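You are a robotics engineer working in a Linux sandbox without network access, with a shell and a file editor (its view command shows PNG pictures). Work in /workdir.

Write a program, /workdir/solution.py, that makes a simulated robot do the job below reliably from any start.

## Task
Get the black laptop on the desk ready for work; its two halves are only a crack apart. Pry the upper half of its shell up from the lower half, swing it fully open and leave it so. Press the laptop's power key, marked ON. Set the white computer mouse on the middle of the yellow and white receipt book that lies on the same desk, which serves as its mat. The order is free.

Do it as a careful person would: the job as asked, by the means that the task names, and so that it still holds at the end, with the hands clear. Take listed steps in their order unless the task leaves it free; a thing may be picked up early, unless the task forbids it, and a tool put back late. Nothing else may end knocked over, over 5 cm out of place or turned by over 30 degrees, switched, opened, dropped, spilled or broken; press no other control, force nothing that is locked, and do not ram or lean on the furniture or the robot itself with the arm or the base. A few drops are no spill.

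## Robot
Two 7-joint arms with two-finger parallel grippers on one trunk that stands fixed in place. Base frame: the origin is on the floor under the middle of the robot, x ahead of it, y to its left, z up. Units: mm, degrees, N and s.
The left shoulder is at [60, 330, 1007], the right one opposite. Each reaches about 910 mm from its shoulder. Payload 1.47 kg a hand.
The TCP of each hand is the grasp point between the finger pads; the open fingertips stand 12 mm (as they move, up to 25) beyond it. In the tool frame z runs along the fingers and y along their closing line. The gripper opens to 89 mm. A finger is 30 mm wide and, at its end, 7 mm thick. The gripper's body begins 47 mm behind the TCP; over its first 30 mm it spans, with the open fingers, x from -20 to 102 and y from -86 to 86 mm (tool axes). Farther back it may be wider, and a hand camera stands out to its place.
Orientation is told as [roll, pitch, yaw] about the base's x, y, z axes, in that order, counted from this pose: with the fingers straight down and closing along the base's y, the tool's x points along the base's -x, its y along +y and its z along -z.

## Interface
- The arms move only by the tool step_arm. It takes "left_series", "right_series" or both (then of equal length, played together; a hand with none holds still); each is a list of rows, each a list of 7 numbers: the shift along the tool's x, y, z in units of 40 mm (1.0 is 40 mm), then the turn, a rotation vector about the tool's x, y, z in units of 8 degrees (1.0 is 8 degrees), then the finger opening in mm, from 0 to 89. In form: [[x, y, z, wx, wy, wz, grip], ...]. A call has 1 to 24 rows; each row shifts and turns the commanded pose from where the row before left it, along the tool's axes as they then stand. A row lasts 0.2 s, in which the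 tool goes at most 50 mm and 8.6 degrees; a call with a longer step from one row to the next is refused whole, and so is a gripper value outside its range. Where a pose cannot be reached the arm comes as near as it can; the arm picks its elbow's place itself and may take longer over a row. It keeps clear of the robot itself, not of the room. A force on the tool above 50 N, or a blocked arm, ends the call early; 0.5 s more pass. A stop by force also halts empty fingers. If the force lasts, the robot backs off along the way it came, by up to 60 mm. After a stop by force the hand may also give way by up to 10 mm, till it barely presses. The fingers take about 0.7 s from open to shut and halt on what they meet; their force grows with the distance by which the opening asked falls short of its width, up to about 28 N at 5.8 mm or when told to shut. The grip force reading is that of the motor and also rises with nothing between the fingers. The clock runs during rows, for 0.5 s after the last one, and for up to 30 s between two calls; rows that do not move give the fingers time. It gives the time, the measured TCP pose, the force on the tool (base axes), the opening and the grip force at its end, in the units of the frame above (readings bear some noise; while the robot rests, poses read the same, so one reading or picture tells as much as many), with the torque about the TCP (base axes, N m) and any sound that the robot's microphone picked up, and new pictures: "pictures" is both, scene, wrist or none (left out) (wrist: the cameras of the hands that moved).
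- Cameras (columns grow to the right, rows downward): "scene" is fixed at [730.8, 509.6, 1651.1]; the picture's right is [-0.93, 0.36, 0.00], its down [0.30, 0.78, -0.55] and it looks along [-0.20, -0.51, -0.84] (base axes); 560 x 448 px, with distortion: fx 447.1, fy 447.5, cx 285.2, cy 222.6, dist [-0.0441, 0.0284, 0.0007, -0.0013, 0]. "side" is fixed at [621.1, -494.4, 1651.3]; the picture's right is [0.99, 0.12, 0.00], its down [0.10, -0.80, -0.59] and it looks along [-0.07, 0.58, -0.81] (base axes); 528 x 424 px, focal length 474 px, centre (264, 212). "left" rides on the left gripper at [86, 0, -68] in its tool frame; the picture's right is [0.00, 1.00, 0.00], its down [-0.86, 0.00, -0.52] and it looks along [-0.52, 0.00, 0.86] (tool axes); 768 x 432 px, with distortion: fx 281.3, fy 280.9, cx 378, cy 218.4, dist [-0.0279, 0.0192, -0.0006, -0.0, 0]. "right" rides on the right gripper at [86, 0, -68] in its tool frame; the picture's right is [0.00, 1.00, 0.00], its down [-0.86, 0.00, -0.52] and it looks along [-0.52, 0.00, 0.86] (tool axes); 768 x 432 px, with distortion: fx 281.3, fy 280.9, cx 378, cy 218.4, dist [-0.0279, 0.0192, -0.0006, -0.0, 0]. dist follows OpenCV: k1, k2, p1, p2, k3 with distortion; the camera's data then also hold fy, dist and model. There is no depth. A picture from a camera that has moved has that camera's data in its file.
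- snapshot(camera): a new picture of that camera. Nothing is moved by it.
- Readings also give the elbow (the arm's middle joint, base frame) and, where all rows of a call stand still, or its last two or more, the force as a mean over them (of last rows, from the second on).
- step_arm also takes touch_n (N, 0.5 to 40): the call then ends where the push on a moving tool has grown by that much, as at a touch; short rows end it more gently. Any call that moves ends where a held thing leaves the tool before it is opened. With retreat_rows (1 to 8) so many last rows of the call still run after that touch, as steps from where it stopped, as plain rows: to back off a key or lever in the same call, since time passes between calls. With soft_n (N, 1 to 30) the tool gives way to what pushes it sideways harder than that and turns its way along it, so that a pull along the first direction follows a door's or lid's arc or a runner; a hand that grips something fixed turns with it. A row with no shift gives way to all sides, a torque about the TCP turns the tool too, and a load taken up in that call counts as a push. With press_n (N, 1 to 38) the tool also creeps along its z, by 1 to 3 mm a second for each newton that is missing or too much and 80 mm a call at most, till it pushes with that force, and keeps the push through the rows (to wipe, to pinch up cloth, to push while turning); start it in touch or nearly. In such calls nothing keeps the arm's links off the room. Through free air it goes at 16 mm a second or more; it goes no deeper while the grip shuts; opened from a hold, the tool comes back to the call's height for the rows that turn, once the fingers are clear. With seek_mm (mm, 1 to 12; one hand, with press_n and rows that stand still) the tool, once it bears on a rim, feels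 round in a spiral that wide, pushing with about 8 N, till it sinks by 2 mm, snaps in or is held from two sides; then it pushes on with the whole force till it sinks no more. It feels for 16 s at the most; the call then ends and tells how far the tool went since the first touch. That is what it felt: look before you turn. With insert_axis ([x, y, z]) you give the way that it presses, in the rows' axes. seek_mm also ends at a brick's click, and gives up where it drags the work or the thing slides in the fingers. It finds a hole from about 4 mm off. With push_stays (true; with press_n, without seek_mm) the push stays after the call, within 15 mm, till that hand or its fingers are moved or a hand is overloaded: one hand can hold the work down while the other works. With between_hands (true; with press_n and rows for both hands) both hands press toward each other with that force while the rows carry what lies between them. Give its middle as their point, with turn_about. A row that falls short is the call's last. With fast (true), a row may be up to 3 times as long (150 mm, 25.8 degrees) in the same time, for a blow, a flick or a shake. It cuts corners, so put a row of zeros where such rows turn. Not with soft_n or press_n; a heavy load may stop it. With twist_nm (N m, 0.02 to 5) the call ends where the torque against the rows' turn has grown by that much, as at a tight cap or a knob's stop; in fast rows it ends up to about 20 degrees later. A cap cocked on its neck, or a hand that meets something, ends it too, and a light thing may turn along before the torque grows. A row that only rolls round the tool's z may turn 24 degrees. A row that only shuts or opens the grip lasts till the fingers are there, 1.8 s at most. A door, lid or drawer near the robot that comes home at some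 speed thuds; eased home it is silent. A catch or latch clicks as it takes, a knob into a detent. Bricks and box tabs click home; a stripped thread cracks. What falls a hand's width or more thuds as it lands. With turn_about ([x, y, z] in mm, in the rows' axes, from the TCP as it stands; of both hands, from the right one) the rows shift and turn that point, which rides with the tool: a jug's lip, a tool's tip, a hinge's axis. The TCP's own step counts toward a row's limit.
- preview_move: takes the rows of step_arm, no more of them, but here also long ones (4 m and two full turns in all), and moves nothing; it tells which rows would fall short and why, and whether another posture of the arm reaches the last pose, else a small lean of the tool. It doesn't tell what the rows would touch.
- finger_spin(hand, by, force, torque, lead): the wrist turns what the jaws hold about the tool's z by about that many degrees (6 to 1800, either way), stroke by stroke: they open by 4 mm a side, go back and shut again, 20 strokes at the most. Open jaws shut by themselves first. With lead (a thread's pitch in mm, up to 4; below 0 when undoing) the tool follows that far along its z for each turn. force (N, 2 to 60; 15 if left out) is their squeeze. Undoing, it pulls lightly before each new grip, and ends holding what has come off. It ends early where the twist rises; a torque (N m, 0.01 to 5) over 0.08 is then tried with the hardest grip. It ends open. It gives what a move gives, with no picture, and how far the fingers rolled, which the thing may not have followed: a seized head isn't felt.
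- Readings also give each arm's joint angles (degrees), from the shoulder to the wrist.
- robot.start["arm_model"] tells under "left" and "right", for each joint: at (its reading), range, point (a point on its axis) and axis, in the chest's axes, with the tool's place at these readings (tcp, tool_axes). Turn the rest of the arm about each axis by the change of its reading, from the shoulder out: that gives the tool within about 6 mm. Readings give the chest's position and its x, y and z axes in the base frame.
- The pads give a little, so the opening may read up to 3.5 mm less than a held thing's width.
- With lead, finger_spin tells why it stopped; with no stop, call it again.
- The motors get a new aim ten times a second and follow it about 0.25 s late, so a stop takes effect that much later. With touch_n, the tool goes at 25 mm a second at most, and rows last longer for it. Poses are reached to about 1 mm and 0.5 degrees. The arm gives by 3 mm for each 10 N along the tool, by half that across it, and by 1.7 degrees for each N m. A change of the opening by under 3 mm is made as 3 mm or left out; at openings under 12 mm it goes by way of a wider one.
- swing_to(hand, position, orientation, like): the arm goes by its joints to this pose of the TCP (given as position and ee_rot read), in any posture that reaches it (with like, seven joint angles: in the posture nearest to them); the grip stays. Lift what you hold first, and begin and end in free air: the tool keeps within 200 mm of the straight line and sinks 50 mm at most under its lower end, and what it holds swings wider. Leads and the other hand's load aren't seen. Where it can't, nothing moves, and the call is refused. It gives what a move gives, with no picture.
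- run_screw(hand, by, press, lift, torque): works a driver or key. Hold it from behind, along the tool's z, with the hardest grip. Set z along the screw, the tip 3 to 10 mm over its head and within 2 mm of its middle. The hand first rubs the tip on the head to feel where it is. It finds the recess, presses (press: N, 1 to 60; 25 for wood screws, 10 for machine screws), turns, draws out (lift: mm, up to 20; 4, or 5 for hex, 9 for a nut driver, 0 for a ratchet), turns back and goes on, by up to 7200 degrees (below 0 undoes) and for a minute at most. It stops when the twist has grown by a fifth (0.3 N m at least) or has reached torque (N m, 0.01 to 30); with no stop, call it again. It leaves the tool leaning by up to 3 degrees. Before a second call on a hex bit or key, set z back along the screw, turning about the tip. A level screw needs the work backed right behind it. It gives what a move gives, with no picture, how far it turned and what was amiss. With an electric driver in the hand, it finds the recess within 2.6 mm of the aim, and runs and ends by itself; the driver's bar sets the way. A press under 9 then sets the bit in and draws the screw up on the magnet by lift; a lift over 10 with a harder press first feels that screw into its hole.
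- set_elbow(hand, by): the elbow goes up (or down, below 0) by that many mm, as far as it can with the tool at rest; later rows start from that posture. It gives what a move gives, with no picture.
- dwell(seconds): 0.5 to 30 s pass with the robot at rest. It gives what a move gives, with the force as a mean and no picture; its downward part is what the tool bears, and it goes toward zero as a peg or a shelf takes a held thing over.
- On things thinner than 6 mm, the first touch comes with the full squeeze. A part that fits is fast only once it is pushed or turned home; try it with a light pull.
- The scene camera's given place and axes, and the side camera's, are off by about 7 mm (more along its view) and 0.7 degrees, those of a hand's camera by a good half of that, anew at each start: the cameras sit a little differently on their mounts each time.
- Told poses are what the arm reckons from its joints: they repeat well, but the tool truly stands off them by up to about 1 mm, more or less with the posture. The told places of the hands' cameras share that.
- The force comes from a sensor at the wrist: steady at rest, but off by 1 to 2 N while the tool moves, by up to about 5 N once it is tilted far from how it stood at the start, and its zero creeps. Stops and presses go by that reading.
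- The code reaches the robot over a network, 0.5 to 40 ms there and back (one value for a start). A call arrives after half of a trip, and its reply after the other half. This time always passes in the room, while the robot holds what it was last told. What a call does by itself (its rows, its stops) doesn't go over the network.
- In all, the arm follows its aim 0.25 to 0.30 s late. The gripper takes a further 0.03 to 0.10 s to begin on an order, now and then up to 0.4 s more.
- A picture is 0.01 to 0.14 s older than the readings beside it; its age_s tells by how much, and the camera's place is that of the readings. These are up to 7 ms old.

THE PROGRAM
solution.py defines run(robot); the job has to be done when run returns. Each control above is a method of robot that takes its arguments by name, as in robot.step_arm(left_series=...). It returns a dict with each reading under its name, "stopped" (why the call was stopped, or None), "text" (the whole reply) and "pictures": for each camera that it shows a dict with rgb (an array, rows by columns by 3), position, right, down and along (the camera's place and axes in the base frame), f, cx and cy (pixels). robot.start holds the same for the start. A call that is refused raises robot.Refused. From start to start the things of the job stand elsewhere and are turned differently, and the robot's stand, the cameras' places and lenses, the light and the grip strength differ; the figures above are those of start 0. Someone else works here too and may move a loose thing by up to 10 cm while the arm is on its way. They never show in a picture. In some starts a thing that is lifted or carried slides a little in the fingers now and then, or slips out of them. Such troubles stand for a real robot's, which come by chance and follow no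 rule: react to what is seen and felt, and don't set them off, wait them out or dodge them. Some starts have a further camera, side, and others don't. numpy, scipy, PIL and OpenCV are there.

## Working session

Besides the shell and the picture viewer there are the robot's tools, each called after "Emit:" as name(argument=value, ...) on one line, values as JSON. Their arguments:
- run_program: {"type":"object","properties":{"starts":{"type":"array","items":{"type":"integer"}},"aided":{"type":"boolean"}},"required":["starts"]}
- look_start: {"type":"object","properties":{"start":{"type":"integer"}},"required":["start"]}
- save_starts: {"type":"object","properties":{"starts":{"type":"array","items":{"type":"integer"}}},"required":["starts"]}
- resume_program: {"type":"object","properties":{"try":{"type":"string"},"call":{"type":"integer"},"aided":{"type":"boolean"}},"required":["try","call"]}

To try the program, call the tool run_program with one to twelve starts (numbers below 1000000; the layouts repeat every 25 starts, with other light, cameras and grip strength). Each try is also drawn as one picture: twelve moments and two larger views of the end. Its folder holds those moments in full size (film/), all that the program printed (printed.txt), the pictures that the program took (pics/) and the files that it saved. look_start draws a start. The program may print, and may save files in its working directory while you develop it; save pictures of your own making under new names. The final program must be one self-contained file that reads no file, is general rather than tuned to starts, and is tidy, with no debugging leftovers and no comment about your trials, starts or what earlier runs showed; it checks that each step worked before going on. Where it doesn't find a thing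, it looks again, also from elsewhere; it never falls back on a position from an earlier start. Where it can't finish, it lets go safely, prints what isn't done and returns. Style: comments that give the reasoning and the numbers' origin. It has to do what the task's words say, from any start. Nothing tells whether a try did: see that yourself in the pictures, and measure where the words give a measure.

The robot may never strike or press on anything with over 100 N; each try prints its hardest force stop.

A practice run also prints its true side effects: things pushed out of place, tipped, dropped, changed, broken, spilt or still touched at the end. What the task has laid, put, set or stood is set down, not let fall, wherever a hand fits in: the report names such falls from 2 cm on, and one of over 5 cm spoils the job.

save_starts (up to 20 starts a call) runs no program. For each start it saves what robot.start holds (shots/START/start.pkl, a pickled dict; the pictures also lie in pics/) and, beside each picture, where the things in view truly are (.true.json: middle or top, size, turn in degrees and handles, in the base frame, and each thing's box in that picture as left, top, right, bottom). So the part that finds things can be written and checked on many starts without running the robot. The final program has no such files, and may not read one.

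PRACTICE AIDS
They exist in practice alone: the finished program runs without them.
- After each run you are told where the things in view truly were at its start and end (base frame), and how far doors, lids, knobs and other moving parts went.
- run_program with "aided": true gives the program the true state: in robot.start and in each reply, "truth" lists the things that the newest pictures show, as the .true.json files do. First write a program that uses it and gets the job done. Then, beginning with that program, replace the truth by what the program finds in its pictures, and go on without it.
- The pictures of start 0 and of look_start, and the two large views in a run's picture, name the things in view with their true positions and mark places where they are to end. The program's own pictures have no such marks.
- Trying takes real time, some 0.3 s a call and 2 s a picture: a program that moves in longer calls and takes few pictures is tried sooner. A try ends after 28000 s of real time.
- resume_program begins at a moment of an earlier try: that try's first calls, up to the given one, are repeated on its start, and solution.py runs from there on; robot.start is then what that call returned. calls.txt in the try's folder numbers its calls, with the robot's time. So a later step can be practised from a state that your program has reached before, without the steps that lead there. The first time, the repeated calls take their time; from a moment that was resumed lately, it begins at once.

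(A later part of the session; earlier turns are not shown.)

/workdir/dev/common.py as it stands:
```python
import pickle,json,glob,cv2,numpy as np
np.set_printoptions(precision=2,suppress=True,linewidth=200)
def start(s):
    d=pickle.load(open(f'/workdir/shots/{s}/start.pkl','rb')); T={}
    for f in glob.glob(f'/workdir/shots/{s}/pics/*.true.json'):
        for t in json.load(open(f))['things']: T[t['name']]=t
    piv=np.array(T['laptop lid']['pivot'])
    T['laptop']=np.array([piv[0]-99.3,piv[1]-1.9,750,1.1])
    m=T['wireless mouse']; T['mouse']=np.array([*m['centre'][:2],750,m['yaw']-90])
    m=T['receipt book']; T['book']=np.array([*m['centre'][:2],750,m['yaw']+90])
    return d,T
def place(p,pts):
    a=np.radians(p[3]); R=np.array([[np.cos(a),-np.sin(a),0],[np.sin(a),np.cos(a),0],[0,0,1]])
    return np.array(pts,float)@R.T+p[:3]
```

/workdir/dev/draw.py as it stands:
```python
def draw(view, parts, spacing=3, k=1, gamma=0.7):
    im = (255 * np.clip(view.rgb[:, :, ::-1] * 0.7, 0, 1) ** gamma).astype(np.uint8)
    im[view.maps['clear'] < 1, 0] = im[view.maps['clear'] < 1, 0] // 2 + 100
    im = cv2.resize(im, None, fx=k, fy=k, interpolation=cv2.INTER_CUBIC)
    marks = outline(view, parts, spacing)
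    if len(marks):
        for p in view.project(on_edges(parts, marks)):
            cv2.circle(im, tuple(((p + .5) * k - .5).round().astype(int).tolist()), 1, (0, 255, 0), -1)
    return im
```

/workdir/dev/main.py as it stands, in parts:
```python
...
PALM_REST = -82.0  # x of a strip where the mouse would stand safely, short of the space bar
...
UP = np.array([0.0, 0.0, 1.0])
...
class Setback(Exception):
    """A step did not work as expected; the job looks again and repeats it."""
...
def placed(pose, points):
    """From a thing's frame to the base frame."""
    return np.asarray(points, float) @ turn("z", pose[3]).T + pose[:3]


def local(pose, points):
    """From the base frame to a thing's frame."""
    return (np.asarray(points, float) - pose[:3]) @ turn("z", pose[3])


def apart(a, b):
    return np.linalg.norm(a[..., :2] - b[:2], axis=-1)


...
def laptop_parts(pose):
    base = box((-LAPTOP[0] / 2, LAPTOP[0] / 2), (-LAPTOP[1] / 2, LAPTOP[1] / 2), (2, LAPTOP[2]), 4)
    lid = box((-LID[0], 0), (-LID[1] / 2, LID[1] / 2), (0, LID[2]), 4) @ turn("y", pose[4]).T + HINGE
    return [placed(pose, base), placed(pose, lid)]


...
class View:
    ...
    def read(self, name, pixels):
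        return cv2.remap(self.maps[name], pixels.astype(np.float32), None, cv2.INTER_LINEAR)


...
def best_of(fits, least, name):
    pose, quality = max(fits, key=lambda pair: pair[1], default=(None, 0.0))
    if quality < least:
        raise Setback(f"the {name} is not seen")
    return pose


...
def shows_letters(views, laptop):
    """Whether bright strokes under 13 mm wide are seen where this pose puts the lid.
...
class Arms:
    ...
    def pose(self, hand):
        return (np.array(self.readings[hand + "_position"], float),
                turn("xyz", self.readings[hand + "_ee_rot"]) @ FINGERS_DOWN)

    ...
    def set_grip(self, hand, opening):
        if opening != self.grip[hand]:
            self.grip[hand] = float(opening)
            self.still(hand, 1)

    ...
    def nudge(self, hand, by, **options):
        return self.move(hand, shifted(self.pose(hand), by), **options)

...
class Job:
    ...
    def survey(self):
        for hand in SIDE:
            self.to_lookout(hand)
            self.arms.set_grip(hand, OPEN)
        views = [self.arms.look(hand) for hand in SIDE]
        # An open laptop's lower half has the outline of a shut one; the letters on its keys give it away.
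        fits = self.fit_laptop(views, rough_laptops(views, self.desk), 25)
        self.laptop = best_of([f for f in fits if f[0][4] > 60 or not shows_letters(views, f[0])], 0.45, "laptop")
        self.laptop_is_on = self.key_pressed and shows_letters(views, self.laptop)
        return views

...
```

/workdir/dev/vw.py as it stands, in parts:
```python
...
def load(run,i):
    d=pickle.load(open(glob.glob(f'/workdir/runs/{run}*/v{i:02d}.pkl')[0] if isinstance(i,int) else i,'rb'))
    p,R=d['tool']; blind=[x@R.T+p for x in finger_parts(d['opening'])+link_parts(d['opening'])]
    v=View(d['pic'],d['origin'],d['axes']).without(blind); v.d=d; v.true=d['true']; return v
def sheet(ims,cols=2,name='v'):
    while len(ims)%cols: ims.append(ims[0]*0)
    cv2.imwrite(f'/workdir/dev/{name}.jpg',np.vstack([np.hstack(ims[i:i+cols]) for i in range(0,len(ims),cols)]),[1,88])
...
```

View /workdir/runs/016_start24/film.png

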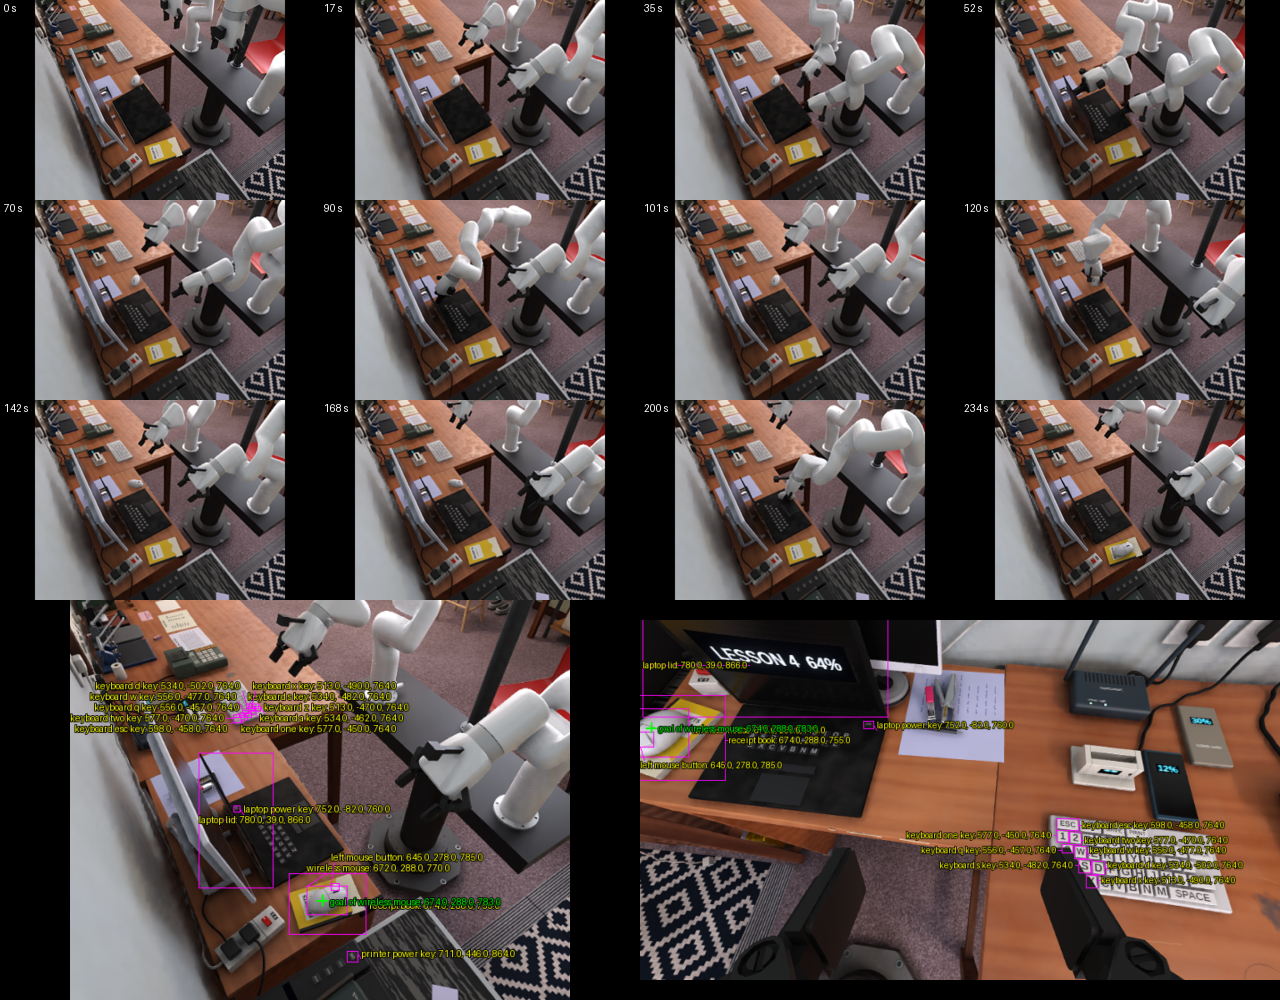

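```bash
cd /workdir && cat dev/vw.py; cat dev/ev3.py; grep -n "laptop" runs/016_start24/log.txt | cut -c1-200
```

```text
import sys; sys.path.insert(0,'/workdir/dev')
from common import *
exec(open('/workdir/dev/main.py').read()); exec(open('/workdir/dev/draw.py').read().replace('on_edges','marked').replace("view.rgb[:, :, ::-1] * 0.7","view.d['pic']['rgb'][:,:,::-1]/255."))
def load(run,i):
    d=pickle.load(open(glob.glob(f'/workdir/runs/{run}*/v{i:02d}.pkl')[0] if isinstance(i,int) else i,'rb'))
    p,R=d['tool']; blind=[x@R.T+p for x in finger_parts(d['opening'])+link_parts(d['opening'])]
    v=View(d['pic'],d['origin'],d['axes']).without(blind); v.d=d; v.true=d['true']; return v
def sheet(ims,cols=2,name='v'):
    while len(ims)%cols: ims.append(ims[0]*0)
    cv2.imwrite(f'/workdir/dev/{name}.jpg',np.vstack([np.hstack(ims[i:i+cols]) for i in range(0,len(ims),cols)]),[1,88])
NONE=[np.zeros((0,3))]
# replay perception on all saved views
import sys,re
src=open('/workdir/dev/vw.py').read().replace("/workdir/dev/main.py","/workdir/dev/"+sys.argv[1]); exec(src)
class R: start={}
res={}
def add(k,name,p,t,q,x=None):
    res.setdefault(k,[]).append((np.inf if p is None else apart(p,t), 0 if p is None or len(p)<4 else abs(wrap(p[3]-t[3],180)), q, name, x))
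Q=[None]
def best_of(fits,least,name):
    fits=sorted(fits,key=lambda f:-f[1]); Q[0]=fits
    return fits[0][0] if fits and fits[0][1]>=least else None
q=lambda:Q[0][0][1] if Q[0] else 0
def rival(t): return max([f[1] for f in Q[0] if apart(f[0],t)>10 or (len(t)>4 and abs(f[0][4]-t[4])>8)],default=0)
for d in sorted(sum((glob.glob('/workdir/runs/'+p) for p in sys.argv[2:]),[])):
    L=open(d+'/log.txt').read().split('\n'); L=[l for l in L if l.startswith('v') and ' screen ' not in l]
    V=lambda i:load(0,f'{d}/v{i:02d}.pkl')
    kinds={}
    for l in L: kinds.setdefault(int(l[1:l.index(' ')]),[]).append(l.split()[1])
    for i,ks in kinds.items():
        v=V(i); T=v.true; n=f'{d[14:]}:{i}'; J=Job(R); J.laptop=T['laptop']; J.book=T['book']
        if 'laptop' in ks:
            vs=[V(i-1),v]
            if v.d['opening']>50:
                fits=J.fit_laptop(vs,rough_laptops(vs,750.),25); p=best_of([f for f in fits if f[0][4]>60 or not shows_letters(vs,f[0])],.45,''); add('laptop '+('open' if T['laptop'][4]>60 else 'shut'),n,p,T['laptop'],q(),rival(T['laptop']))
            else:
                b=T['laptop']+[1.5,1,-3,0,0]; p=best_of(J.fit_laptop(vs,[np.append(placed(b,[0,y,0]),b[3:]) for y in range(-100,101,25)],14),.45,''); add('laptop close',n,p,T['laptop'],q(),rival(T['laptop']))
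            if 'book' in ks:
                p=find_book(vs,rough_books(vs,750.)); add('book survey',n,p,T['book'],q(),rival(T['book']))
                p=J.find_mouse(vs,rough_mice(vs,750.)); add('mouse survey'+' on book'*int(T['mouse'][2]>755),n,p,T['mouse'],q(),rival(T['mouse']))
        elif 'mouse' in ks:
            p=J.find_mouse([v],[T['mouse']+[2,-2,0,2]]); add('mouse close',n,p,T['mouse'],q(),colour_share([v],'white',T['mouse'],38,15,18)*-1)
        elif 'book' in ks:
            w=[v.without(mouse_parts(T['mouse']))]; p=find_book(w,[T['book']+[2,2,0,1]]+rough_books(w,750.)); add('book carry',n,p,T['book'],q(),rival(T['book']))
for k,r in res.items():
    e=np.array([x[:3] for x in r],float); w=np.argsort(-e[:,0])[:3]; lq=np.argsort(e[:,2])[:2]
    print(k,len(r),'med %.1f'%np.median(e[:,0]),'yaw max %.1f'%e[:,1].max(),'worst',[(r[j][3],round(float(e[j,0]),1)) for j in w],'lowq',[(r[j][3],round(float(e[j,2]),2)) for j in lq],'rival %.2f'%max(x[4] for x in r),'margin %.2f'%min(x[2]-x[4] for x in r))
9:v01 laptop [671.   36.8 746.6   1.   10.3] err [ 1.5  0.7 -3.4 -0.2  0.3] q [0.91, 0.58, 0.45, 0.45]
16:v03 laptop [670.4  35.4 748.6   1.5   9.2] err [ 0.9 -0.6 -1.4  0.3 -0.8] q [0.75, 0.74, 0.74, 0.73, 0.52]
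46:v05 laptop [671.5  36.2 749.1   1.1  93.9] err [ 1.9  0.2 -0.9 -0.1 -1.1] q [0.51, 0.32]
63:v08 laptop [671.3  36.3 749.1   1.2  93.9] err [ 1.8  0.3 -0.9  0.  -1.1] q [0.53, 0.35]
90:v13 laptop [671.6  36.6 749.1   1.2  94.3] err [ 2.1  0.6 -0.9  0.  -0.7] q [0.55, 0.35]
114:v18 laptop [671.3  36.2 749.1   1.1  94.5] err [ 1.7  0.2 -0.9 -0.  -0.5] q [0.54, 0.39]
150:v26 laptop [671.3  35.8 749.1   1.1  94.4] err [ 1.8 -0.2 -0.9 -0.1 -0.6] q [0.55, 0.38]
```

```bash
cd /workdir && cat dev/draw.py; python - <<'E'
exec(open('dev/vw.py').read())
ims=[]
for i in (4,5):
    v=load('016_start24',i)
    p=np.array([671.5,36.2,749.1,1.1,93.9])
    ims.append(draw(v,laptop_parts(p)))
    ims.append(np.uint8(np.dstack([v.maps['dark']]*3)*255))
print([i.shape for i in ims])
ims=[cv2.resize(np.uint8(i if i.max()>2 else i*255),(768,432)) for i in ims]
sheet(ims)
E
```

```text
def draw(view, parts, spacing=3, k=1, gamma=0.7):
    im = (255 * np.clip(view.rgb[:, :, ::-1] * 0.7, 0, 1) ** gamma).astype(np.uint8)
    im[view.maps['clear'] < 1, 0] = im[view.maps['clear'] < 1, 0] // 2 + 100
    im = cv2.resize(im, None, fx=k, fy=k, interpolation=cv2.INTER_CUBIC)
    marks = outline(view, parts, spacing)
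    if len(marks):
        for p in view.project(on_edges(parts, marks)):
            cv2.circle(im, tuple(((p + .5) * k - .5).round().astype(int).tolist()), 1, (0, 255, 0), -1)
    return im
[(432, 768, 3), (432, 768, 3), (432, 768, 3), (432, 768, 3)]
```

View /workdir/dev/v.jpg

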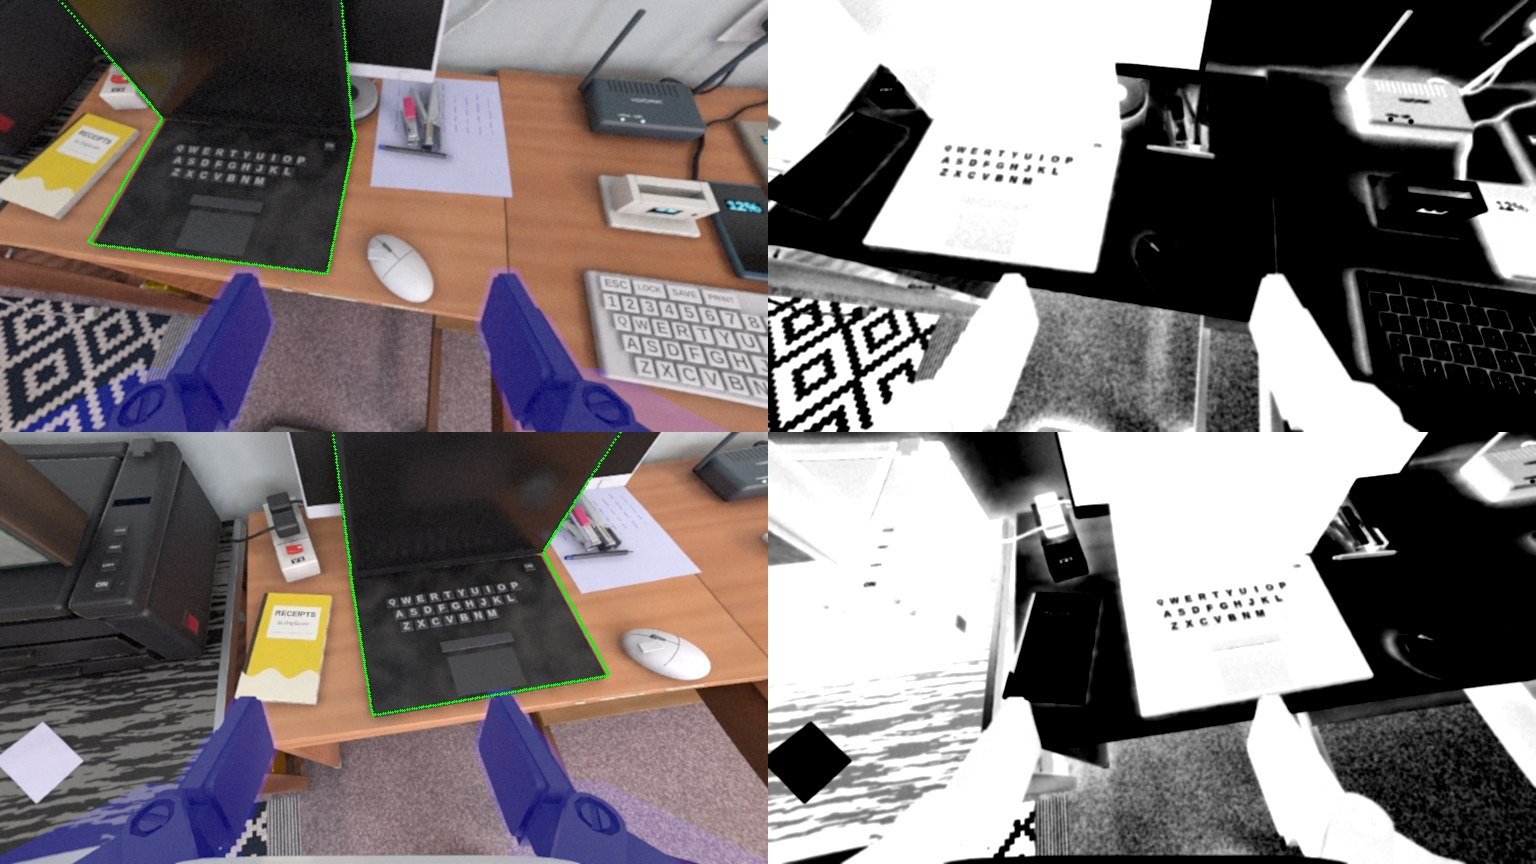

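```bash
cd /workdir && for d in runs/01[1-6]_*; do if grep -q "slipped\|left the tool" $d/log.txt 2>/dev/null; then echo "== $d"; grep -n -B4 "left the tool\|SETBACK the mouse slipped" $d/log.txt | grep -v "^--" | cut -c1-150 | tail -9; fi; done
```

```text
== runs/013_start2
70-v10 mouse [ 648.3 -271.4  750.5   32.5] err [ -0.7  -0.4   0.5 179.5] q [0.95]
71-       119.3 step_ r {'touch_n': 4} [ 648.9 -270.9  801.7] F [-0.3  0.3  0.5] op 67.5 q [  7  34  -2  97   1  48 -28]  
72-       121.9 step_ r {'touch_n': 4} [ 647.8 -271.4  775. ] F [-0.1  0.3  0.4] op 67.5 q [  7  37  -2  98   2  45 -28]  
73-       122.8 step_ r  [ 647.9 -271.3  775.3] F [0.1 0.2 0.5] op 55.7 q [  7  37  -2  98   1  45 -28]  
74:       124.3 step_ r  [ 647.9 -271.7  789.6] F [-0.1  0.2  0.8] op 49.3 q [  7  35  -2  98   1  47 -28] stopped in row 4 (right hand): the held thi
75-       127.8 step_ r {'touch_n': 5} [ 600.  -228.3  789.4] F [-0.2 -0.8  3.3] op 48.7 q [ 25  30 -16 109  12  43  49]  
76:SETBACK the mouse slipped out of the fingers
== runs/014_start7
80-       123.1 step_ r {'touch_n': 4} [ 615.2 -357.5  806.4] F [ 0.5 -1.  -0.2] op 67.7 q [-21  28  18 141   2 -32 -13]  
81-       125.6 step_ r {'touch_n': 4} [ 613.6 -358.7  779. ] F [ 0.4 -1.  -0.3] op 67.7 q [-21  33  17 140   1 -36 -13]  
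82-       127.0 step_ r  [ 613.6 -357.8  778.9] F [ 0.6 -0.8 -0.1] op 55.6 q [-20  33  17 140   2 -36 -13]  
83-       129.0 step_ r  [ 613.4 -358.   803.7] F [ 0.5 -0.9 -1.1] op 55.6 q [-21  28  18 141   2 -32 -12]  
84:       133.5 step_ r {'touch_n': 5} [ 607.4 -256.3  804.9] F [ 0.6 -0.8 -0.2] op 47.6 q [ -9  28  19 141   9 -34 -14] stopped in row 21 (right hand
85-       134.6 step_ r  [ 607.5 -256.2  812.6] F [ 0.7 -1.1 -0.4] op 47.6 q [ -9  26  19 142   9 -33 -14]  
86:SETBACK the mouse slipped out of the fingers
== runs/015_start12
102-       160.3 step_ l {'touch_n': 4} [ 638.1 -178.8  805.4] F [ 0.2 -0.3  0.2] op 67.5 q [41 56  0 69 -2 30  2]  
103-       162.9 step_ l {'touch_n': 4} [ 637.5 -179.8  778.5] F [0.4 0.2 0.5] op 67.5 q [41 59  0 68 -2 28  2]  
104-       163.9 step_ l  [ 637.5 -179.7  778.4] F [0.3 0.2 0.5] op 55.5 q [41 59  0 68 -2 28  2]  
105-       165.9 step_ l  [ 637.5 -180.2  803.4] F [ 0.2  0.  -0.5] op 55.5 q [41 56  1 69 -2 30  2]  
106:       167.7 step_ l {'touch_n': 5} [ 640.1 -151.3  803. ] F [ 0.2 -0.3  0. ] op 47.7 q [39 52  1 76 -1 27  1] stopped in row 6 (left hand): the h
107-       168.8 step_ l  [ 640.  -151.4  811.2] F [-0.1  0.1  0.1] op 47.7 q [39 51  1 76 -1 28  1]  
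108:SETBACK the mouse slipped out of the fingers
== runs/016_start22
78-       121.7 step_ r {'touch_n': 4} [ 700.4 -323.   800.9] F [-0.2 -0.2 -0.1] op 68.0 q [ 10  44 -13  82  11  55  47]  
79-       124.1 step_ r {'touch_n': 4} [ 699.8 -323.1  774.5] F [-0.1 -0.7 -0.1] op 68.0 q [ 10  47 -12  82  11  53  47]  
80-       125.5 step_ r  [ 699.7 -323.1  774.5] F [-0.1 -0.4  0.1] op 55.6 q [ 10  47 -12  82  11  53  47]  
81-       126.9 step_ r  [ 700.  -323.2  788. ] F [-0.3 -0.2 -1.2] op 55.6 q [ 10  46 -12  81  11  54  47]  
82:       130.2 step_ r {'touch_n': 5} [ 663.9 -265.6  789.5] F [ 0.5 -0.6  1.9] op 48.4 q [ 15  39 -11  93   9  49  48] stopped in row 15 (right hand
83-       131.3 step_ r  [ 664.  -265.3  797.8] F [-0.3 -0.1 -0.3] op 47.6 q [ 15  38 -11  93   9  50  48]  
84:SETBACK the mouse slipped out of the fingers
== runs/016_start24
100-v15 mouse [ 594.9 -178.3  749.1  -42.9] err [ -1.1   0.7  -0.9 181.1] q [0.95]
101-       155.5 step_ l {'touch_n': 4} [ 592.8 -176.4  804.3] F [0.4 0.  0.3] op 67.7 q [43 48  0 83 -1 24  1]  
102-       158.1 step_ l {'touch_n': 4} [ 592.7 -176.   777.6] F [0.3 0.1 0.5] op 67.7 q [44 51  0 83 -1 21  2]  
103-       159.0 step_ l  [ 592.7 -176.   777.6] F [ 0.2 -0.1  0.4] op 55.1 q [44 51  0 83 -1 21  2]  
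104:       160.7 step_ l  [ 592.7 -176.2  801.4] F [0.3 0.1 0.4] op 48.2 q [44 48  0 83 -1 24  2] stopped in row 7 (left hand): the held thing left th
105:SETBACK the mouse slipped out of the fingers
```

```bash
cd /workdir && python - <<'E'
exec(open('dev/vw.py').read())
import re
# mouse start positions and where it was when first surveyed
for d in sorted(glob.glob('/workdir/runs/01[1-6]_*')):
    vs=sorted(glob.glob(d+'/v*.pkl'))
    P=[]
    for f in vs:
        t=pickle.load(open(f,'rb'))['true']
        m=t.get('mouse')
        if m is not None and (not P or apart(m,P[-1])>20): P.append(m)
    l=pickle.load(open(vs[0],'rb'))['true']['laptop']
    print(d[14:], 'lap',l[:2].round(), [tuple(p[:3].round().astype(int).tolist()) for p in P[:3]])
E
```

```text
011_start15 lap [720. -64.] [(687, -384, 750), (679, -302, 750), (622, -276, 764)]
012_start0 lap [720. -14.] [(690, -211, 750), (652, -201, 774), (647, -15, 777)]
012_start11 lap [670. -14.] [(593, -238, 750), (599, -304, 750), (611, -205, 774)]
012_start14 lap [670. -14.] [(626, -218, 750), (609, -203, 773), (600, -15, 775)]
012_start21 lap [670.  36.] [(585, -159, 750), (598, -239, 750), (601, -153, 773)]
013_start1 lap [670. -14.] [(605, -292, 750), (605, -233, 764), (614, -204, 775)]
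013_start2 lap [670. -14.] [(649, -271, 750), (601, -229, 750), (602, -204, 774)]
013_start3 lap [720. -64.] [(677, -317, 750), (657, -383, 750), (633, -277, 764)]
013_start4 lap [720. -14.] [(691, -264, 750), (658, -334, 750), (648, -232, 764)]
013_start5 lap [720. -14.] [(660, -265, 750), (638, -228, 764), (675, -303, 750)]
013_start6 lap [670. -14.] [(637, -274, 750), (588, -213, 750), (614, -204, 774)]
014_start10 lap [720. -14.] [(627, -359, 750), (640, -232, 763), (657, -204, 774)]
014_start12 lap [720.  36.] [(628, -214, 750), (639, -180, 764)]
014_start13 lap [720.  36.] [(664, -236, 750), (637, -181, 762), (647, -157, 775)]
014_start5 lap [720. -14.] [(660, -265, 750), (639, -228, 762), (643, -202, 774)]
014_start7 lap [670. -14.] [(619, -357, 750), (613, -263, 750), (611, -203, 775)]
014_start8 lap [670. -14.] [(650, -257, 750), (596, -227, 763), (599, -205, 774)]
014_start9 lap [720.  36.] [(656, -211, 750), (676, -272, 750), (636, -176, 763)]
015_start12 lap [720.  36.] [(628, -214, 750), (639, -180, 764), (642, -154, 774)]
015_start16 lap [720. -14.] [(693, -307, 750), (647, -233, 750), (643, -204, 774)]
015_start17 lap [720. -14.] [(617, -351, 750), (635, -231, 764), (655, -203, 775)]
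015_start18 lap [720. -14.] [(672, -309, 750), (666, -240, 750), (639, -201, 774)]
015_start19 lap [670. -14.] [(575, -296, 750), (601, -232, 763), (609, -313, 750)]
015_start20 lap [670.  36.] [(601, -254, 750), (599, -179, 763), (599, -153, 775)]
016_start22 lap [720. -14.] [(701, -323, 750), (668, -269, 750), (652, -203, 775)]
016_start23 lap [720.  36.] [(645, -284, 750), (641, -177, 764), (640, -152, 775)]
016_start24 lap [670.  36.] [(585, -205, 750), (596, -180, 764), (595, -155, 775)]
```

```bash
cd /workdir && python - <<'E'
s=open('dev/main.py').read()
old='''        self.laptop = best_of([f for f in fits if f[0][4] > 60 or not shows_letters(views, f[0])], 0.45, "laptop")
'''
new='''        fits = [(pose, quality) for pose, quality in fits if pose[4] > 60 or not shows_letters(views, pose)]
        self.laptop = best_of(fits, 0.35, "laptop")  # half the outline is lost where the lid stands before dark things
'''
assert old in s
s=s.replace(old,new)
open('dev/main.py','w').write(s)
E
cat > dev/drop.py <<'E'

import os
S=int(os.getcwd().split('start')[-1])
_carry=Job.carry; DONE=[False]
Y={1000:-153,1001:0,1002:153,1003:-135,1004:-170,1005:'book',1006:175,1007:110}[S]
def carry(self,hand,held,point,azimuth,tilt):
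    if not DONE[0]:
        p=None
        if Y=='book':
            if apart(point,self.book)<5: p=point+[0,-45,0]
        elif local(self.laptop,point)[1]>=Y:
            p=placed(self.laptop,[PALM_REST,Y,0]); p[2]=point[2]
        if p is not None:
            _carry(self,hand,held,p,azimuth,tilt)
            self.arms.set_grip(hand,66); self.arms.nudge(hand,30*UP); self.arms.set_grip(hand,48)
            DONE[0]=True; raise Setback('test drop')
    return _carry(self,hand,held,point,azimuth,tilt)
Job.carry=carry
E
cat dev/main.py dev/log.py dev/drop.py > solution.py
```

```text
(no output)
```

Emit:
run_program(starts=[1000,1001,1002,1003,1004,1005,1006], aided=true)

```text
start 1000: the program ran to its end; ended at 391 s after 276 calls; force stops 0; side effects: none; picture: runs/017_start1000/film.png
truly, at the start (base frame, mm): laptop lid middle [718.0, -14.0, 784.0], turned to 10.0 degrees (shut 0.0, open 95.0); wireless mouse middle [690.0, -211.0, 760.0], turned 85.0 degrees; receipt book middle [716.0, 214.0, 755.0], turned -96.0 degrees
truly, at the end (base frame, mm): laptop lid middle [835.0, -5.0, 866.0], turned to 95.0 degrees (shut 0.0, open 95.0); laptop power key middle [810.0, -127.0, 760.0], slid to -0.0 (shut 0.0, open 2.0); wireless mouse middle [712.0, 215.0, 770.0], turned 80.0 degrees; receipt book middle [716.0, 214.0, 755.0], turned -96.0 degrees; left mouse button middle [741.0, 223.0, 784.0], slid to -0.0 (shut 0.0, open 2.0); laptop z key middle [727.0, 77.0, 760.0], slid to -0.0 (shut 0.0, open 2.0); laptop space key middle [692.0, -13.0, 760.0], slid to -0.0 (shut 0.0, open 2.0); laptop x key middle [728.0, 57.0, 760.0], slid to -0.0 (shut 0.0, open 2.0); laptop a key middle [747.0, 84.0, 760.0], slid to -0.0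 (shut 0.0, open 2.0); printer power key middle [761.0, 396.0, 864.0], slid to -0.0 (shut 0.0, open 2.0); laptop m key middle [733.0, -46.0, 760.0], slid to -0.0 (shut 0.0, open 2.0); laptop c key middle [729.0, 36.0, 760.0], slid to -0.0 (shut 0.0, open 2.0); laptop s key middle [748.0, 64.0, 760.0], slid to -0.0 (shut 0.0, open 2.0); laptop l key middle [755.0, -80.0, 760.0], slid to -0.0 (shut 0.0, open 2.0); laptop q key middle [767.0, 91.0, 760.0], slid to -0.0 (shut 0.0, open 2.0); laptop n key middle [732.0, -25.0, 760.0], slid to -0.0 (shut 0.0, open 2.0)
truly, parts that move: laptop lid turns from 0 (shut) to 95 (open) degrees: 10 at the start, 9.8 to 95 on the way, 95 at the end; left mouse button slides from 0 (shut) to 2 (open) mm: -0 at the start, -0 to -0 on the way, -0 at the end; computer power key slides from 0 (shut) to 2 (open) mm: -0 at the start, -0 to -0 on the way, -0 at the end; computer screen turns from -6 (shut) to 8 (open) degrees: -0 at the start, -0 to -0 on the way, -0 at the end; printer power key slides from 0 (shut) to 2 (open) mm: -0 at the start, -0 to -0 on the way, -0 at the end; printer copy key slides from 0 (shut) to 2 (open) mm: -0 at the start, -0 to -0 on the way, -0 at the end; printer test page key slides from 0 (shut) to 2 (open) mm: -0 at the start, -0 to -0 on the way, -0 at the end; speaker power key slides from 0 (shut) to 2 (open) mm: -0 at the start, -0 to -0 on the way, -0 at the end
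Looking again: test drop.
Looking again: the right hand was held up on its way.
Looking again: the right hand was held up on its way.
Looking again: the right hand was held up on its way.
Looking again: the right hand was held up on its way.
Looking again: the mouse was held up on its way.
The laptop is open and on, and the mouse is on the book.

start 1001: the program ran to its end; ended at 272 s after 196 calls; force stops 0; side effects: none; picture: runs/017_start1001/film.png
truly, at the start (base frame, mm): laptop lid middle [668.0, -14.0, 784.0], turned to 10.0 degrees (shut 0.0, open 95.0); wireless mouse middle [605.0, -292.0, 760.0], turned 8.0 degrees; receipt book middle [610.0, 248.0, 755.0], turned -94.0 degrees
truly, at the end (base frame, mm): laptop lid middle [786.0, -4.0, 866.0], turned to 95.0 degrees (shut 0.0, open 95.0); laptop power key middle [762.0, -125.0, 760.0], slid to -0.0 (shut 0.0, open 2.0); wireless mouse middle [608.0, 247.0, 770.0], turned 82.0 degrees; receipt book middle [610.0, 248.0, 755.0], turned -94.0 degrees; left mouse button middle [636.0, 256.0, 785.0], slid to -0.0 (shut 0.0, open 2.0); laptop z key middle [677.0, 78.0, 760.0], slid to -0.0 (shut 0.0, open 2.0); laptop x key middle [678.0, 57.0, 760.0], slid to -0.0 (shut 0.0, open 2.0); laptop space key middle [643.0, -13.0, 760.0], slid to -0.0 (shut 0.0, open 2.0); laptop a key middle [697.0, 85.0, 760.0], slid to -0.0 (shut 0.0, open 2.0); laptop m key middle [684.0, -45.0, 760.0], slid to -0.0 (shut 0.0, open 2.0); laptop c key middle [679.0, 37.0, 760.0], slid to -0.0 (shut 0.0, open 2.0); laptop s key middle [698.0, 64.0, 760.0], slid to -0.0 (shut 0.0, open 2.0); laptop l key middle [707.0, -79.0, 760.0], slid to -0.0 (shut 0.0, open 2.0); laptop q key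 middle [717.0, 92.0, 760.0], slid to -0.0 (shut 0.0, open 2.0); laptop n key middle [683.0, -25.0, 760.0], slid to -0.0 (shut 0.0, open 2.0); laptop k key middle [706.0, -58.0, 760.0], slid to -0.0 (shut 0.0, open 2.0)
truly, parts that move: laptop lid turns from 0 (shut) to 95 (open) degrees: 10 at the start, 9.8 to 95 on the way, 95 at the end; left mouse button slides from 0 (shut) to 2 (open) mm: -0 at the start, -0 to -0 on the way, -0 at the end; computer power key slides from 0 (shut) to 2 (open) mm: -0 at the start, -0 to -0 on the way, -0 at the end; computer screen turns from -6 (shut) to 8 (open) degrees: -0 at the start, -0 to -0 on the way, -0 at the end; printer power key slides from 0 (shut) to 2 (open) mm: -0 at the start, -0 to -0 on the way, -0 at the end; printer copy key slides from 0 (shut) to 2 (open) mm: -0 at the start, -0 to -0 on the way, -0 at the end; printer test page key slides from 0 (shut) to 2 (open) mm: -0 at the start, -0 to -0 on the way, -0 at the end; printer head cleaning key slides from 0 (shut) to 2 (open) mm: -0 at the start, -0 to -0 on the way, -0 at the end
Looking again: the mouse is not seen.
Looking again: test drop.
The laptop is open and on, and the mouse is on the book.

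start 1002: the program ran to its end; ended at 338 s after 253 calls; force stops 0; side effects: none; picture: runs/017_start1002/film.png
truly, at the start (base frame, mm): laptop lid middle [668.0, -14.0, 784.0], turned to 10.0 degrees (shut 0.0, open 95.0); wireless mouse middle [649.0, -271.0, 760.0], turned -57.0 degrees; receipt book middle [616.0, 213.0, 755.0], turned -94.0 degrees
truly, at the end (base frame, mm): laptop lid middle [782.0, -9.0, 866.0], turned to 95.0 degrees (shut 0.0, open 95.0); laptop power key middle [755.0, -130.0, 760.0], slid to -0.0 (shut 0.0, open 2.0); wireless mouse middle [584.0, 143.0, 770.0], turned -101.0 degrees; receipt book middle [616.0, 213.0, 755.0], turned -94.0 degrees; left mouse button middle [556.0, 136.0, 784.0], slid to -0.0 (shut 0.0, open 2.0); laptop z key middle [675.0, 75.0, 760.0], slid to -0.0 (shut 0.0, open 2.0); laptop x key middle [676.0, 55.0, 760.0], slid to -0.0 (shut 0.0, open 2.0); laptop space key middle [639.0, -14.0, 760.0], slid to -0.0 (shut 0.0, open 2.0); laptop a key middle [695.0, 82.0, 760.0], slid to -0.0 (shut 0.0, open 2.0); laptop m key middle [679.0, -48.0, 760.0], slid to -0.0 (shut 0.0, open 2.0); laptop l key middle [701.0, -82.0, 760.0], slid to -0.0 (shut 0.0, open 2.0); laptop c key middle [676.0, 34.0, 760.0], slid to -0.0 (shut 0.0, open 2.0); laptop s key middle [696.0, 62.0, 760.0], slid to -0.0 (shut 0.0, open 2.0); laptop k key middle [700.0, -61.0, 760.0], slid to -0.0 (shut 0.0, open 2.0); laptop n key middle [679.0, -27.0, 760.0], slid to -0.0 (shut 0.0, open 2.0); laptop q key middle [716.0, 89.0, 760.0], slid to -0.0 (shut 0.0, open 2.0)
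truly, parts that move: laptop lid turns from 0 (shut) to 95 (open) degrees: 10 at the start, 9.8 to 95 on the way, 95 at the end; left mouse button slides from 0 (shut) to 2 (open) mm: -0 at the start, -0 to -0 on the way, -0 at the end; computer power key slides from 0 (shut) to 2 (open) mm: -0 at the start, -0 to -0 on the way, -0 at the end; computer screen turns from -6 (shut) to 8 (open) degrees: -0 at the start, -0 to -0 on the way, -0 at the end; power strip switch turns from -12 (shut) to 12 (open) degrees: 12 at the start, 12 to 12 on the way, 12 at the end; speaker power key slides from 0 (shut) to 2 (open) mm: -0 at the start, -0 to -0 on the way, -0 at the end; speaker play key slides from 0 (shut) to 2 (open) mm: -0 at the start, -0 to -0 on the way, -0 at the end; speaker softer key slides from 0 (shut) to 2 (open) mm: -0 at the start, -0 to -0 on the way, -0 at the end
Looking again: test drop.
Looking again: the mouse is not seen.
Looking again: the mouse is not seen.
Looking again: the mouse is not seen.
Looking again: the mouse is not seen.
Looking again: the mouse is not seen.
Looking again: the mouse is not seen.
Looking again: the mouse is not seen.
Not done: the mouse is not on the middle of the book.

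start 1003: the program ran to its end; ended at 309 s after 217 calls; force stops 0; side effects: none; picture: runs/017_start1003/film.png
truly, at the start (base frame, mm): laptop lid middle [718.0, -64.0, 784.0], turned to 10.0 degrees (shut 0.0, open 95.0); wireless mouse middle [677.0, -317.0, 760.0], turned 52.0 degrees; receipt book middle [686.0, 189.0, 755.0], turned 64.0 degrees
truly, at the end (base frame, mm): laptop lid middle [830.0, -61.0, 866.0], turned to 95.0 degrees (shut 0.0, open 95.0); laptop power key middle [802.0, -181.0, 760.0], slid to -0.0 (shut 0.0, open 2.0); wireless mouse middle [685.0, 188.0, 770.0], turned 76.0 degrees; receipt book middle [686.0, 189.0, 755.0], turned 64.0 degrees; left mouse button middle [713.0, 194.0, 785.0], slid to -0.0 (shut 0.0, open 2.0); laptop space key middle [687.0, -64.0, 760.0], slid to -0.0 (shut 0.0, open 2.0); laptop m key middle [727.0, -98.0, 760.0], slid to -0.0 (shut 0.0, open 2.0); laptop n key middle [726.0, -78.0, 760.0], slid to -0.0 (shut 0.0, open 2.0); laptop middle [720.0, -63.0, 757.0], turned -89.0 degrees; laptop b key middle [726.0, -57.0, 760.0], slid to -0.0 (shut 0.0, open 2.0); laptop l key middle [748.0, -133.0, 760.0], slid to -0.0 (shut 0.0, open 2.0); laptop k key middle [747.0, -112.0, 760.0], slid to -0.0 (shut 0.0, open 2.0); laptop j key middle [747.0, -92.0, 760.0], slid to -0.0 (shut 0.0, open 2.0); printer power key middle [761.0, 346.0, 864.0], slid to -0.0 (shut 0.0, open 2.0); laptop v key middle [725.0, -37.0, 760.0], slid to -0.0 (shut 0.0, open 2.0); laptop h key middle [746.0, -71.0, 760.0], slid to -0.0 (shut 0.0, open 2.0)
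truly, parts that move: laptop lid turns from 0 (shut) to 95 (open) degrees: 10 at the start, 9.8 to 95 on the way, 95 at the end; left mouse button slides from 0 (shut) to 2 (open) mm: -0 at the start, -0 to -0 on the way, -0 at the end; computer screen turns from -6 (shut) to 8 (open) degrees: -0 at the start, -0 to -0 on the way, -0 at the end; computer power key slides from 0 (shut) to 2 (open) mm: -0 at the start, -0 to -0 on the way, -0 at the end; printer power key slides from 0 (shut) to 2 (open) mm: -0 at the start, -0 to -0 on the way, -0 at the end; printer copy key slides from 0 (shut) to 2 (open) mm: -0 at the start, -0 to -0 on the way, -0 at the end; speaker power key slides from 0 (shut) to 2 (open) mm: -0 at the start, -0 to -0 on the way, -0 at the end; speaker play key slides from 0 (shut) to 2 (open) mm: -0 at the start, -0 to -0 on the way, -0 at the end
Looking again: the mouse is not seen.
Looking again: test drop.
The laptop is open and on, and the mouse is on the book.

start 1004: the program ran to its end; ended at 390 s after 298 calls; force stops 0; side effects: none; picture: runs/017_start1004/film.png
truly, at the start (base frame, mm): laptop lid middle [718.0, -14.0, 784.0], turned to 10.0 degrees (shut 0.0, open 95.0); wireless mouse middle [691.0, -264.0, 760.0], turned 148.0 degrees; receipt book middle [710.0, 235.0, 755.0], turned 0.0 degrees
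truly, at the end (base frame, mm): laptop lid middle [836.0, -5.0, 866.0], turned to 95.0 degrees (shut 0.0, open 95.0); laptop power key middle [813.0, -126.0, 760.0], slid to -0.0 (shut 0.0, open 2.0); wireless mouse middle [664.0, -201.0, 764.0], turned -107.0 degrees; receipt book middle [710.0, 235.0, 755.0], turned 0.0 degrees; left mouse button middle [634.0, -208.0, 776.0], slid to -0.0 (shut 0.0, open 2.0); laptop z key middle [727.0, 77.0, 760.0], slid to -0.0 (shut 0.0, open 2.0); laptop space key middle [694.0, -13.0, 760.0], slid to -0.0 (shut 0.0, open 2.0); laptop x key middle [729.0, 57.0, 760.0], slid to -0.0 (shut 0.0, open 2.0); laptop a key middle [748.0, 84.0, 760.0], slid to -0.0 (shut 0.0, open 2.0); laptop m key middle [735.0, -46.0, 760.0], slid to -0.0 (shut 0.0, open 2.0); laptop c key middle [730.0, 36.0, 760.0], slid to -0.0 (shut 0.0, open 2.0); laptop s key middle [749.0, 64.0, 760.0], slid to -0.0 (shut 0.0, open 2.0); laptop l key middle [757.0, -80.0, 760.0], slid to -0.0 (shut 0.0, open 2.0); laptop n key middle [734.0, -25.0, 760.0], slid to -0.0 (shut 0.0, open 2.0); laptop v key middle [731.0, 16.0, 760.0], slid to -0.0 (shut 0.0, open 2.0); laptop k key middle [756.0, -59.0, 760.0], slid to -0.0 (shut 0.0, open 2.0)
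truly, parts that move: laptop lid turns from 0 (shut) to 95 (open) degrees: 10 at the start, 9.8 to 95 on the way, 95 at the end; left mouse button slides from 0 (shut) to 2 (open) mm: -0 at the start, -0 to -0 on the way, -0 at the end; computer power key slides from 0 (shut) to 2 (open) mm: -0 at the start, -0 to -0 on the way, -0 at the end; computer screen turns from -6 (shut) to 8 (open) degrees: -0 at the start, -0 to -0 on the way, -0 at the end; printer power key slides from 0 (shut) to 2 (open) mm: -0 at the start, -0 to -0 on the way, -0 at the end; printer copy key slides from 0 (shut) to 2 (open) mm: -0 at the start, -0 to -0 on the way, -0 at the end; printer test page key slides from 0 (shut) to 2 (open) mm: -0 at the start, -0 to -0 on the way, -0 at the end; printer head cleaning key slides from 0 (shut) to 2 (open) mm: -0 at the start, -0 to -0 on the way, -0 at the end
Looking again: the mouse is not seen.
Looking again: test drop.
Looking again: the right hand was held up on its way.
Looking again: the right hand was held up on its way.
Looking again: the right hand was held up on its way.
Looking again: the right hand was held up on its way.
Looking again: the right hand was held up on its way.
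Looking again: the right hand was held up on its way.
Not done: the mouse is not on the middle of the book.

start 1005: the program ran to its end; ended at 237 s after 168 calls; force stops 0; side effects: none; picture: runs/017_start1005/film.png
truly, at the start (base frame, mm): laptop lid middle [718.0, -14.0, 784.0], turned to 10.0 degrees (shut 0.0, open 95.0); wireless mouse middle [660.0, -265.0, 760.0], turned -12.0 degrees; receipt book middle [710.0, 235.0, 755.0], turned 0.0 degrees
truly, at the end (base frame, mm): laptop lid middle [830.0, -9.0, 866.0], turned to 95.0 degrees (shut 0.0, open 95.0); laptop power key middle [803.0, -130.0, 760.0], slid to -0.0 (shut 0.0, open 2.0); wireless mouse middle [710.0, 237.0, 770.0], turned 82.0 degrees; receipt book middle [710.0, 235.0, 755.0], turned 0.0 degrees; printer power key middle [761.0, 396.0, 864.0], slid to -0.0 (shut 0.0, open 2.0); keyboard z key middle [563.0, -520.0, 764.0], slid to -0.0 (shut 0.0, open 2.0); keyboard a key middle [584.0, -512.0, 764.0], slid to -0.0 (shut 0.0, open 2.0); left mouse button middle [738.0, 245.0, 784.0], slid to -0.0 (shut 0.0, open 2.0); keyboard q key middle [606.0, -507.0, 764.0], slid to -0.0 (shut 0.0, open 2.0); keyboard one key middle [627.0, -500.0, 764.0], slid to -0.0 (shut 0.0, open 2.0); printer copy key middle [787.0, 396.0, 864.0], slid to -0.0 (shut 0.0, open 2.0); keyboard x key middle [563.0, -540.0, 764.0], slid to -0.0 (shut 0.0, open 2.0); keyboard s key middle [584.0, -532.0, 764.0], slid to -0.0 (shut 0.0, open 2.0); keyboard w key middle [606.0, -527.0, 764.0], slid to -0.0 (shut 0.0, open 2.0); keyboard two key middle [627.0, -520.0, 764.0], slid to -0.0 (shut 0.0, open 2.0); keyboard esc key middle [648.0, -508.0, 764.0], slid to -0.0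 (shut 0.0, open 2.0)
truly, parts that move: laptop lid turns from 0 (shut) to 95 (open) degrees: 10 at the start, 9.8 to 95 on the way, 95 at the end; left mouse button slides from 0 (shut) to 2 (open) mm: -0 at the start, -0 to -0 on the way, -0 at the end; computer power key slides from 0 (shut) to 2 (open) mm: -0 at the start, -0 to -0 on the way, -0 at the end; computer screen turns from -6 (shut) to 8 (open) degrees: -0 at the start, -0 to -0 on the way, -0 at the end; printer power key slides from 0 (shut) to 2 (open) mm: -0 at the start, -0 to -0 on the way, -0 at the end; printer copy key slides from 0 (shut) to 2 (open) mm: -0 at the start, -0 to -0 on the way, -0 at the end; printer test page key slides from 0 (shut) to 2 (open) mm: -0 at the start, -0 to -0 on the way, -0 at the end; printer head cleaning key slides from 0 (shut) to 2 (open) mm: -0 at the start, -0 to -0 on the way, -0 at the end
Looking again: test drop.
The laptop is open and on, and the mouse is on the book.

start 1006: the program ran to its end; ended at 368 s after 283 calls; force stops 0; side effects: none; picture: runs/017_start1006/film.png
truly, at the start (base frame, mm): laptop lid middle [668.0, -14.0, 784.0], turned to 10.0 degrees (shut 0.0, open 95.0); wireless mouse middle [637.0, -274.0, 760.0], turned -90.0 degrees; receipt book middle [660.0, 235.0, 755.0], turned 0.0 degrees
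truly, at the end (base frame, mm): laptop lid middle [784.0, -6.0, 866.0], turned to 95.0 degrees (shut 0.0, open 95.0); laptop power key middle [759.0, -127.0, 760.0], slid to -0.0 (shut 0.0, open 2.0); wireless mouse middle [569.0, 172.0, 764.0], turned -57.0 degrees; receipt book middle [660.0, 235.0, 755.0], turned 0.0 degrees; left mouse button middle [551.0, 147.0, 776.0], slid to -0.0 (shut 0.0, open 2.0); laptop z key middle [676.0, 77.0, 760.0], slid to -0.0 (shut 0.0, open 2.0); laptop x key middle [677.0, 56.0, 760.0], slid to -0.0 (shut 0.0, open 2.0); laptop a key middle [697.0, 84.0, 760.0], slid to -0.0 (shut 0.0, open 2.0); printer power key middle [711.0, 396.0, 864.0], slid to -0.0 (shut 0.0, open 2.0); laptop space key middle [642.0, -13.0, 760.0], slid to -0.0 (shut 0.0, open 2.0); laptop l key middle [705.0, -80.0, 760.0], slid to -0.0 (shut 0.0, open 2.0); laptop m key middle [682.0, -46.0, 760.0], slid to -0.0 (shut 0.0, open 2.0); laptop s key middle [698.0, 63.0, 760.0], slid to -0.0 (shut 0.0, open 2.0); laptop c key middle [678.0, 36.0, 760.0], slid to -0.0 (shut 0.0, open 2.0); laptop q key middle [717.0, 91.0, 760.0], slid to -0.0 (shut 0.0, open 2.0); laptop k key middle [704.0, -59.0, 760.0], slid to -0.0 (shut 0.0, open 2.0)
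truly, parts that move: laptop lid turns from 0 (shut) to 95 (open) degrees: 10 at the start, 9.8 to 95 on the way, 95 at the end; left mouse button slides from 0 (shut) to 2 (open) mm: -0 at the start, -0 to -0 on the way, -0 at the end; computer power key slides from 0 (shut) to 2 (open) mm: -0 at the start, -0 to -0 on the way, -0 at the end; computer screen turns from -6 (shut) to 8 (open) degrees: -0 at the start, -0 to -0 on the way, -0 at the end; printer power key slides from 0 (shut) to 2 (open) mm: -0 at the start, -0 to -0 on the way, -0 at the end; printer copy key slides from 0 (shut) to 2 (open) mm: -0 at the start, -0 to -0 on the way, -0 at the end; printer test page key slides from 0 (shut) to 2 (open) mm: -0 at the start, -0 to -0 on the way, -0 at the end; printer head cleaning key slides from 0 (shut) to 2 (open) mm: -0 at the start, -0 to -0 on the way, -0 at the end
Looking again: the mouse is not seen.
Looking again: test drop.
Looking again: the left hand was held up on its way.
Looking again: the mouse is not seen.
Looking again: the mouse is not seen.
Looking again: the mouse is not seen.
Looking again: the left hand was held up on its way.
Looking again: the left hand was held up on its way.
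Looking again: the left hand was held up on its way.
Not done: the mouse is not on the middle of the book.
```

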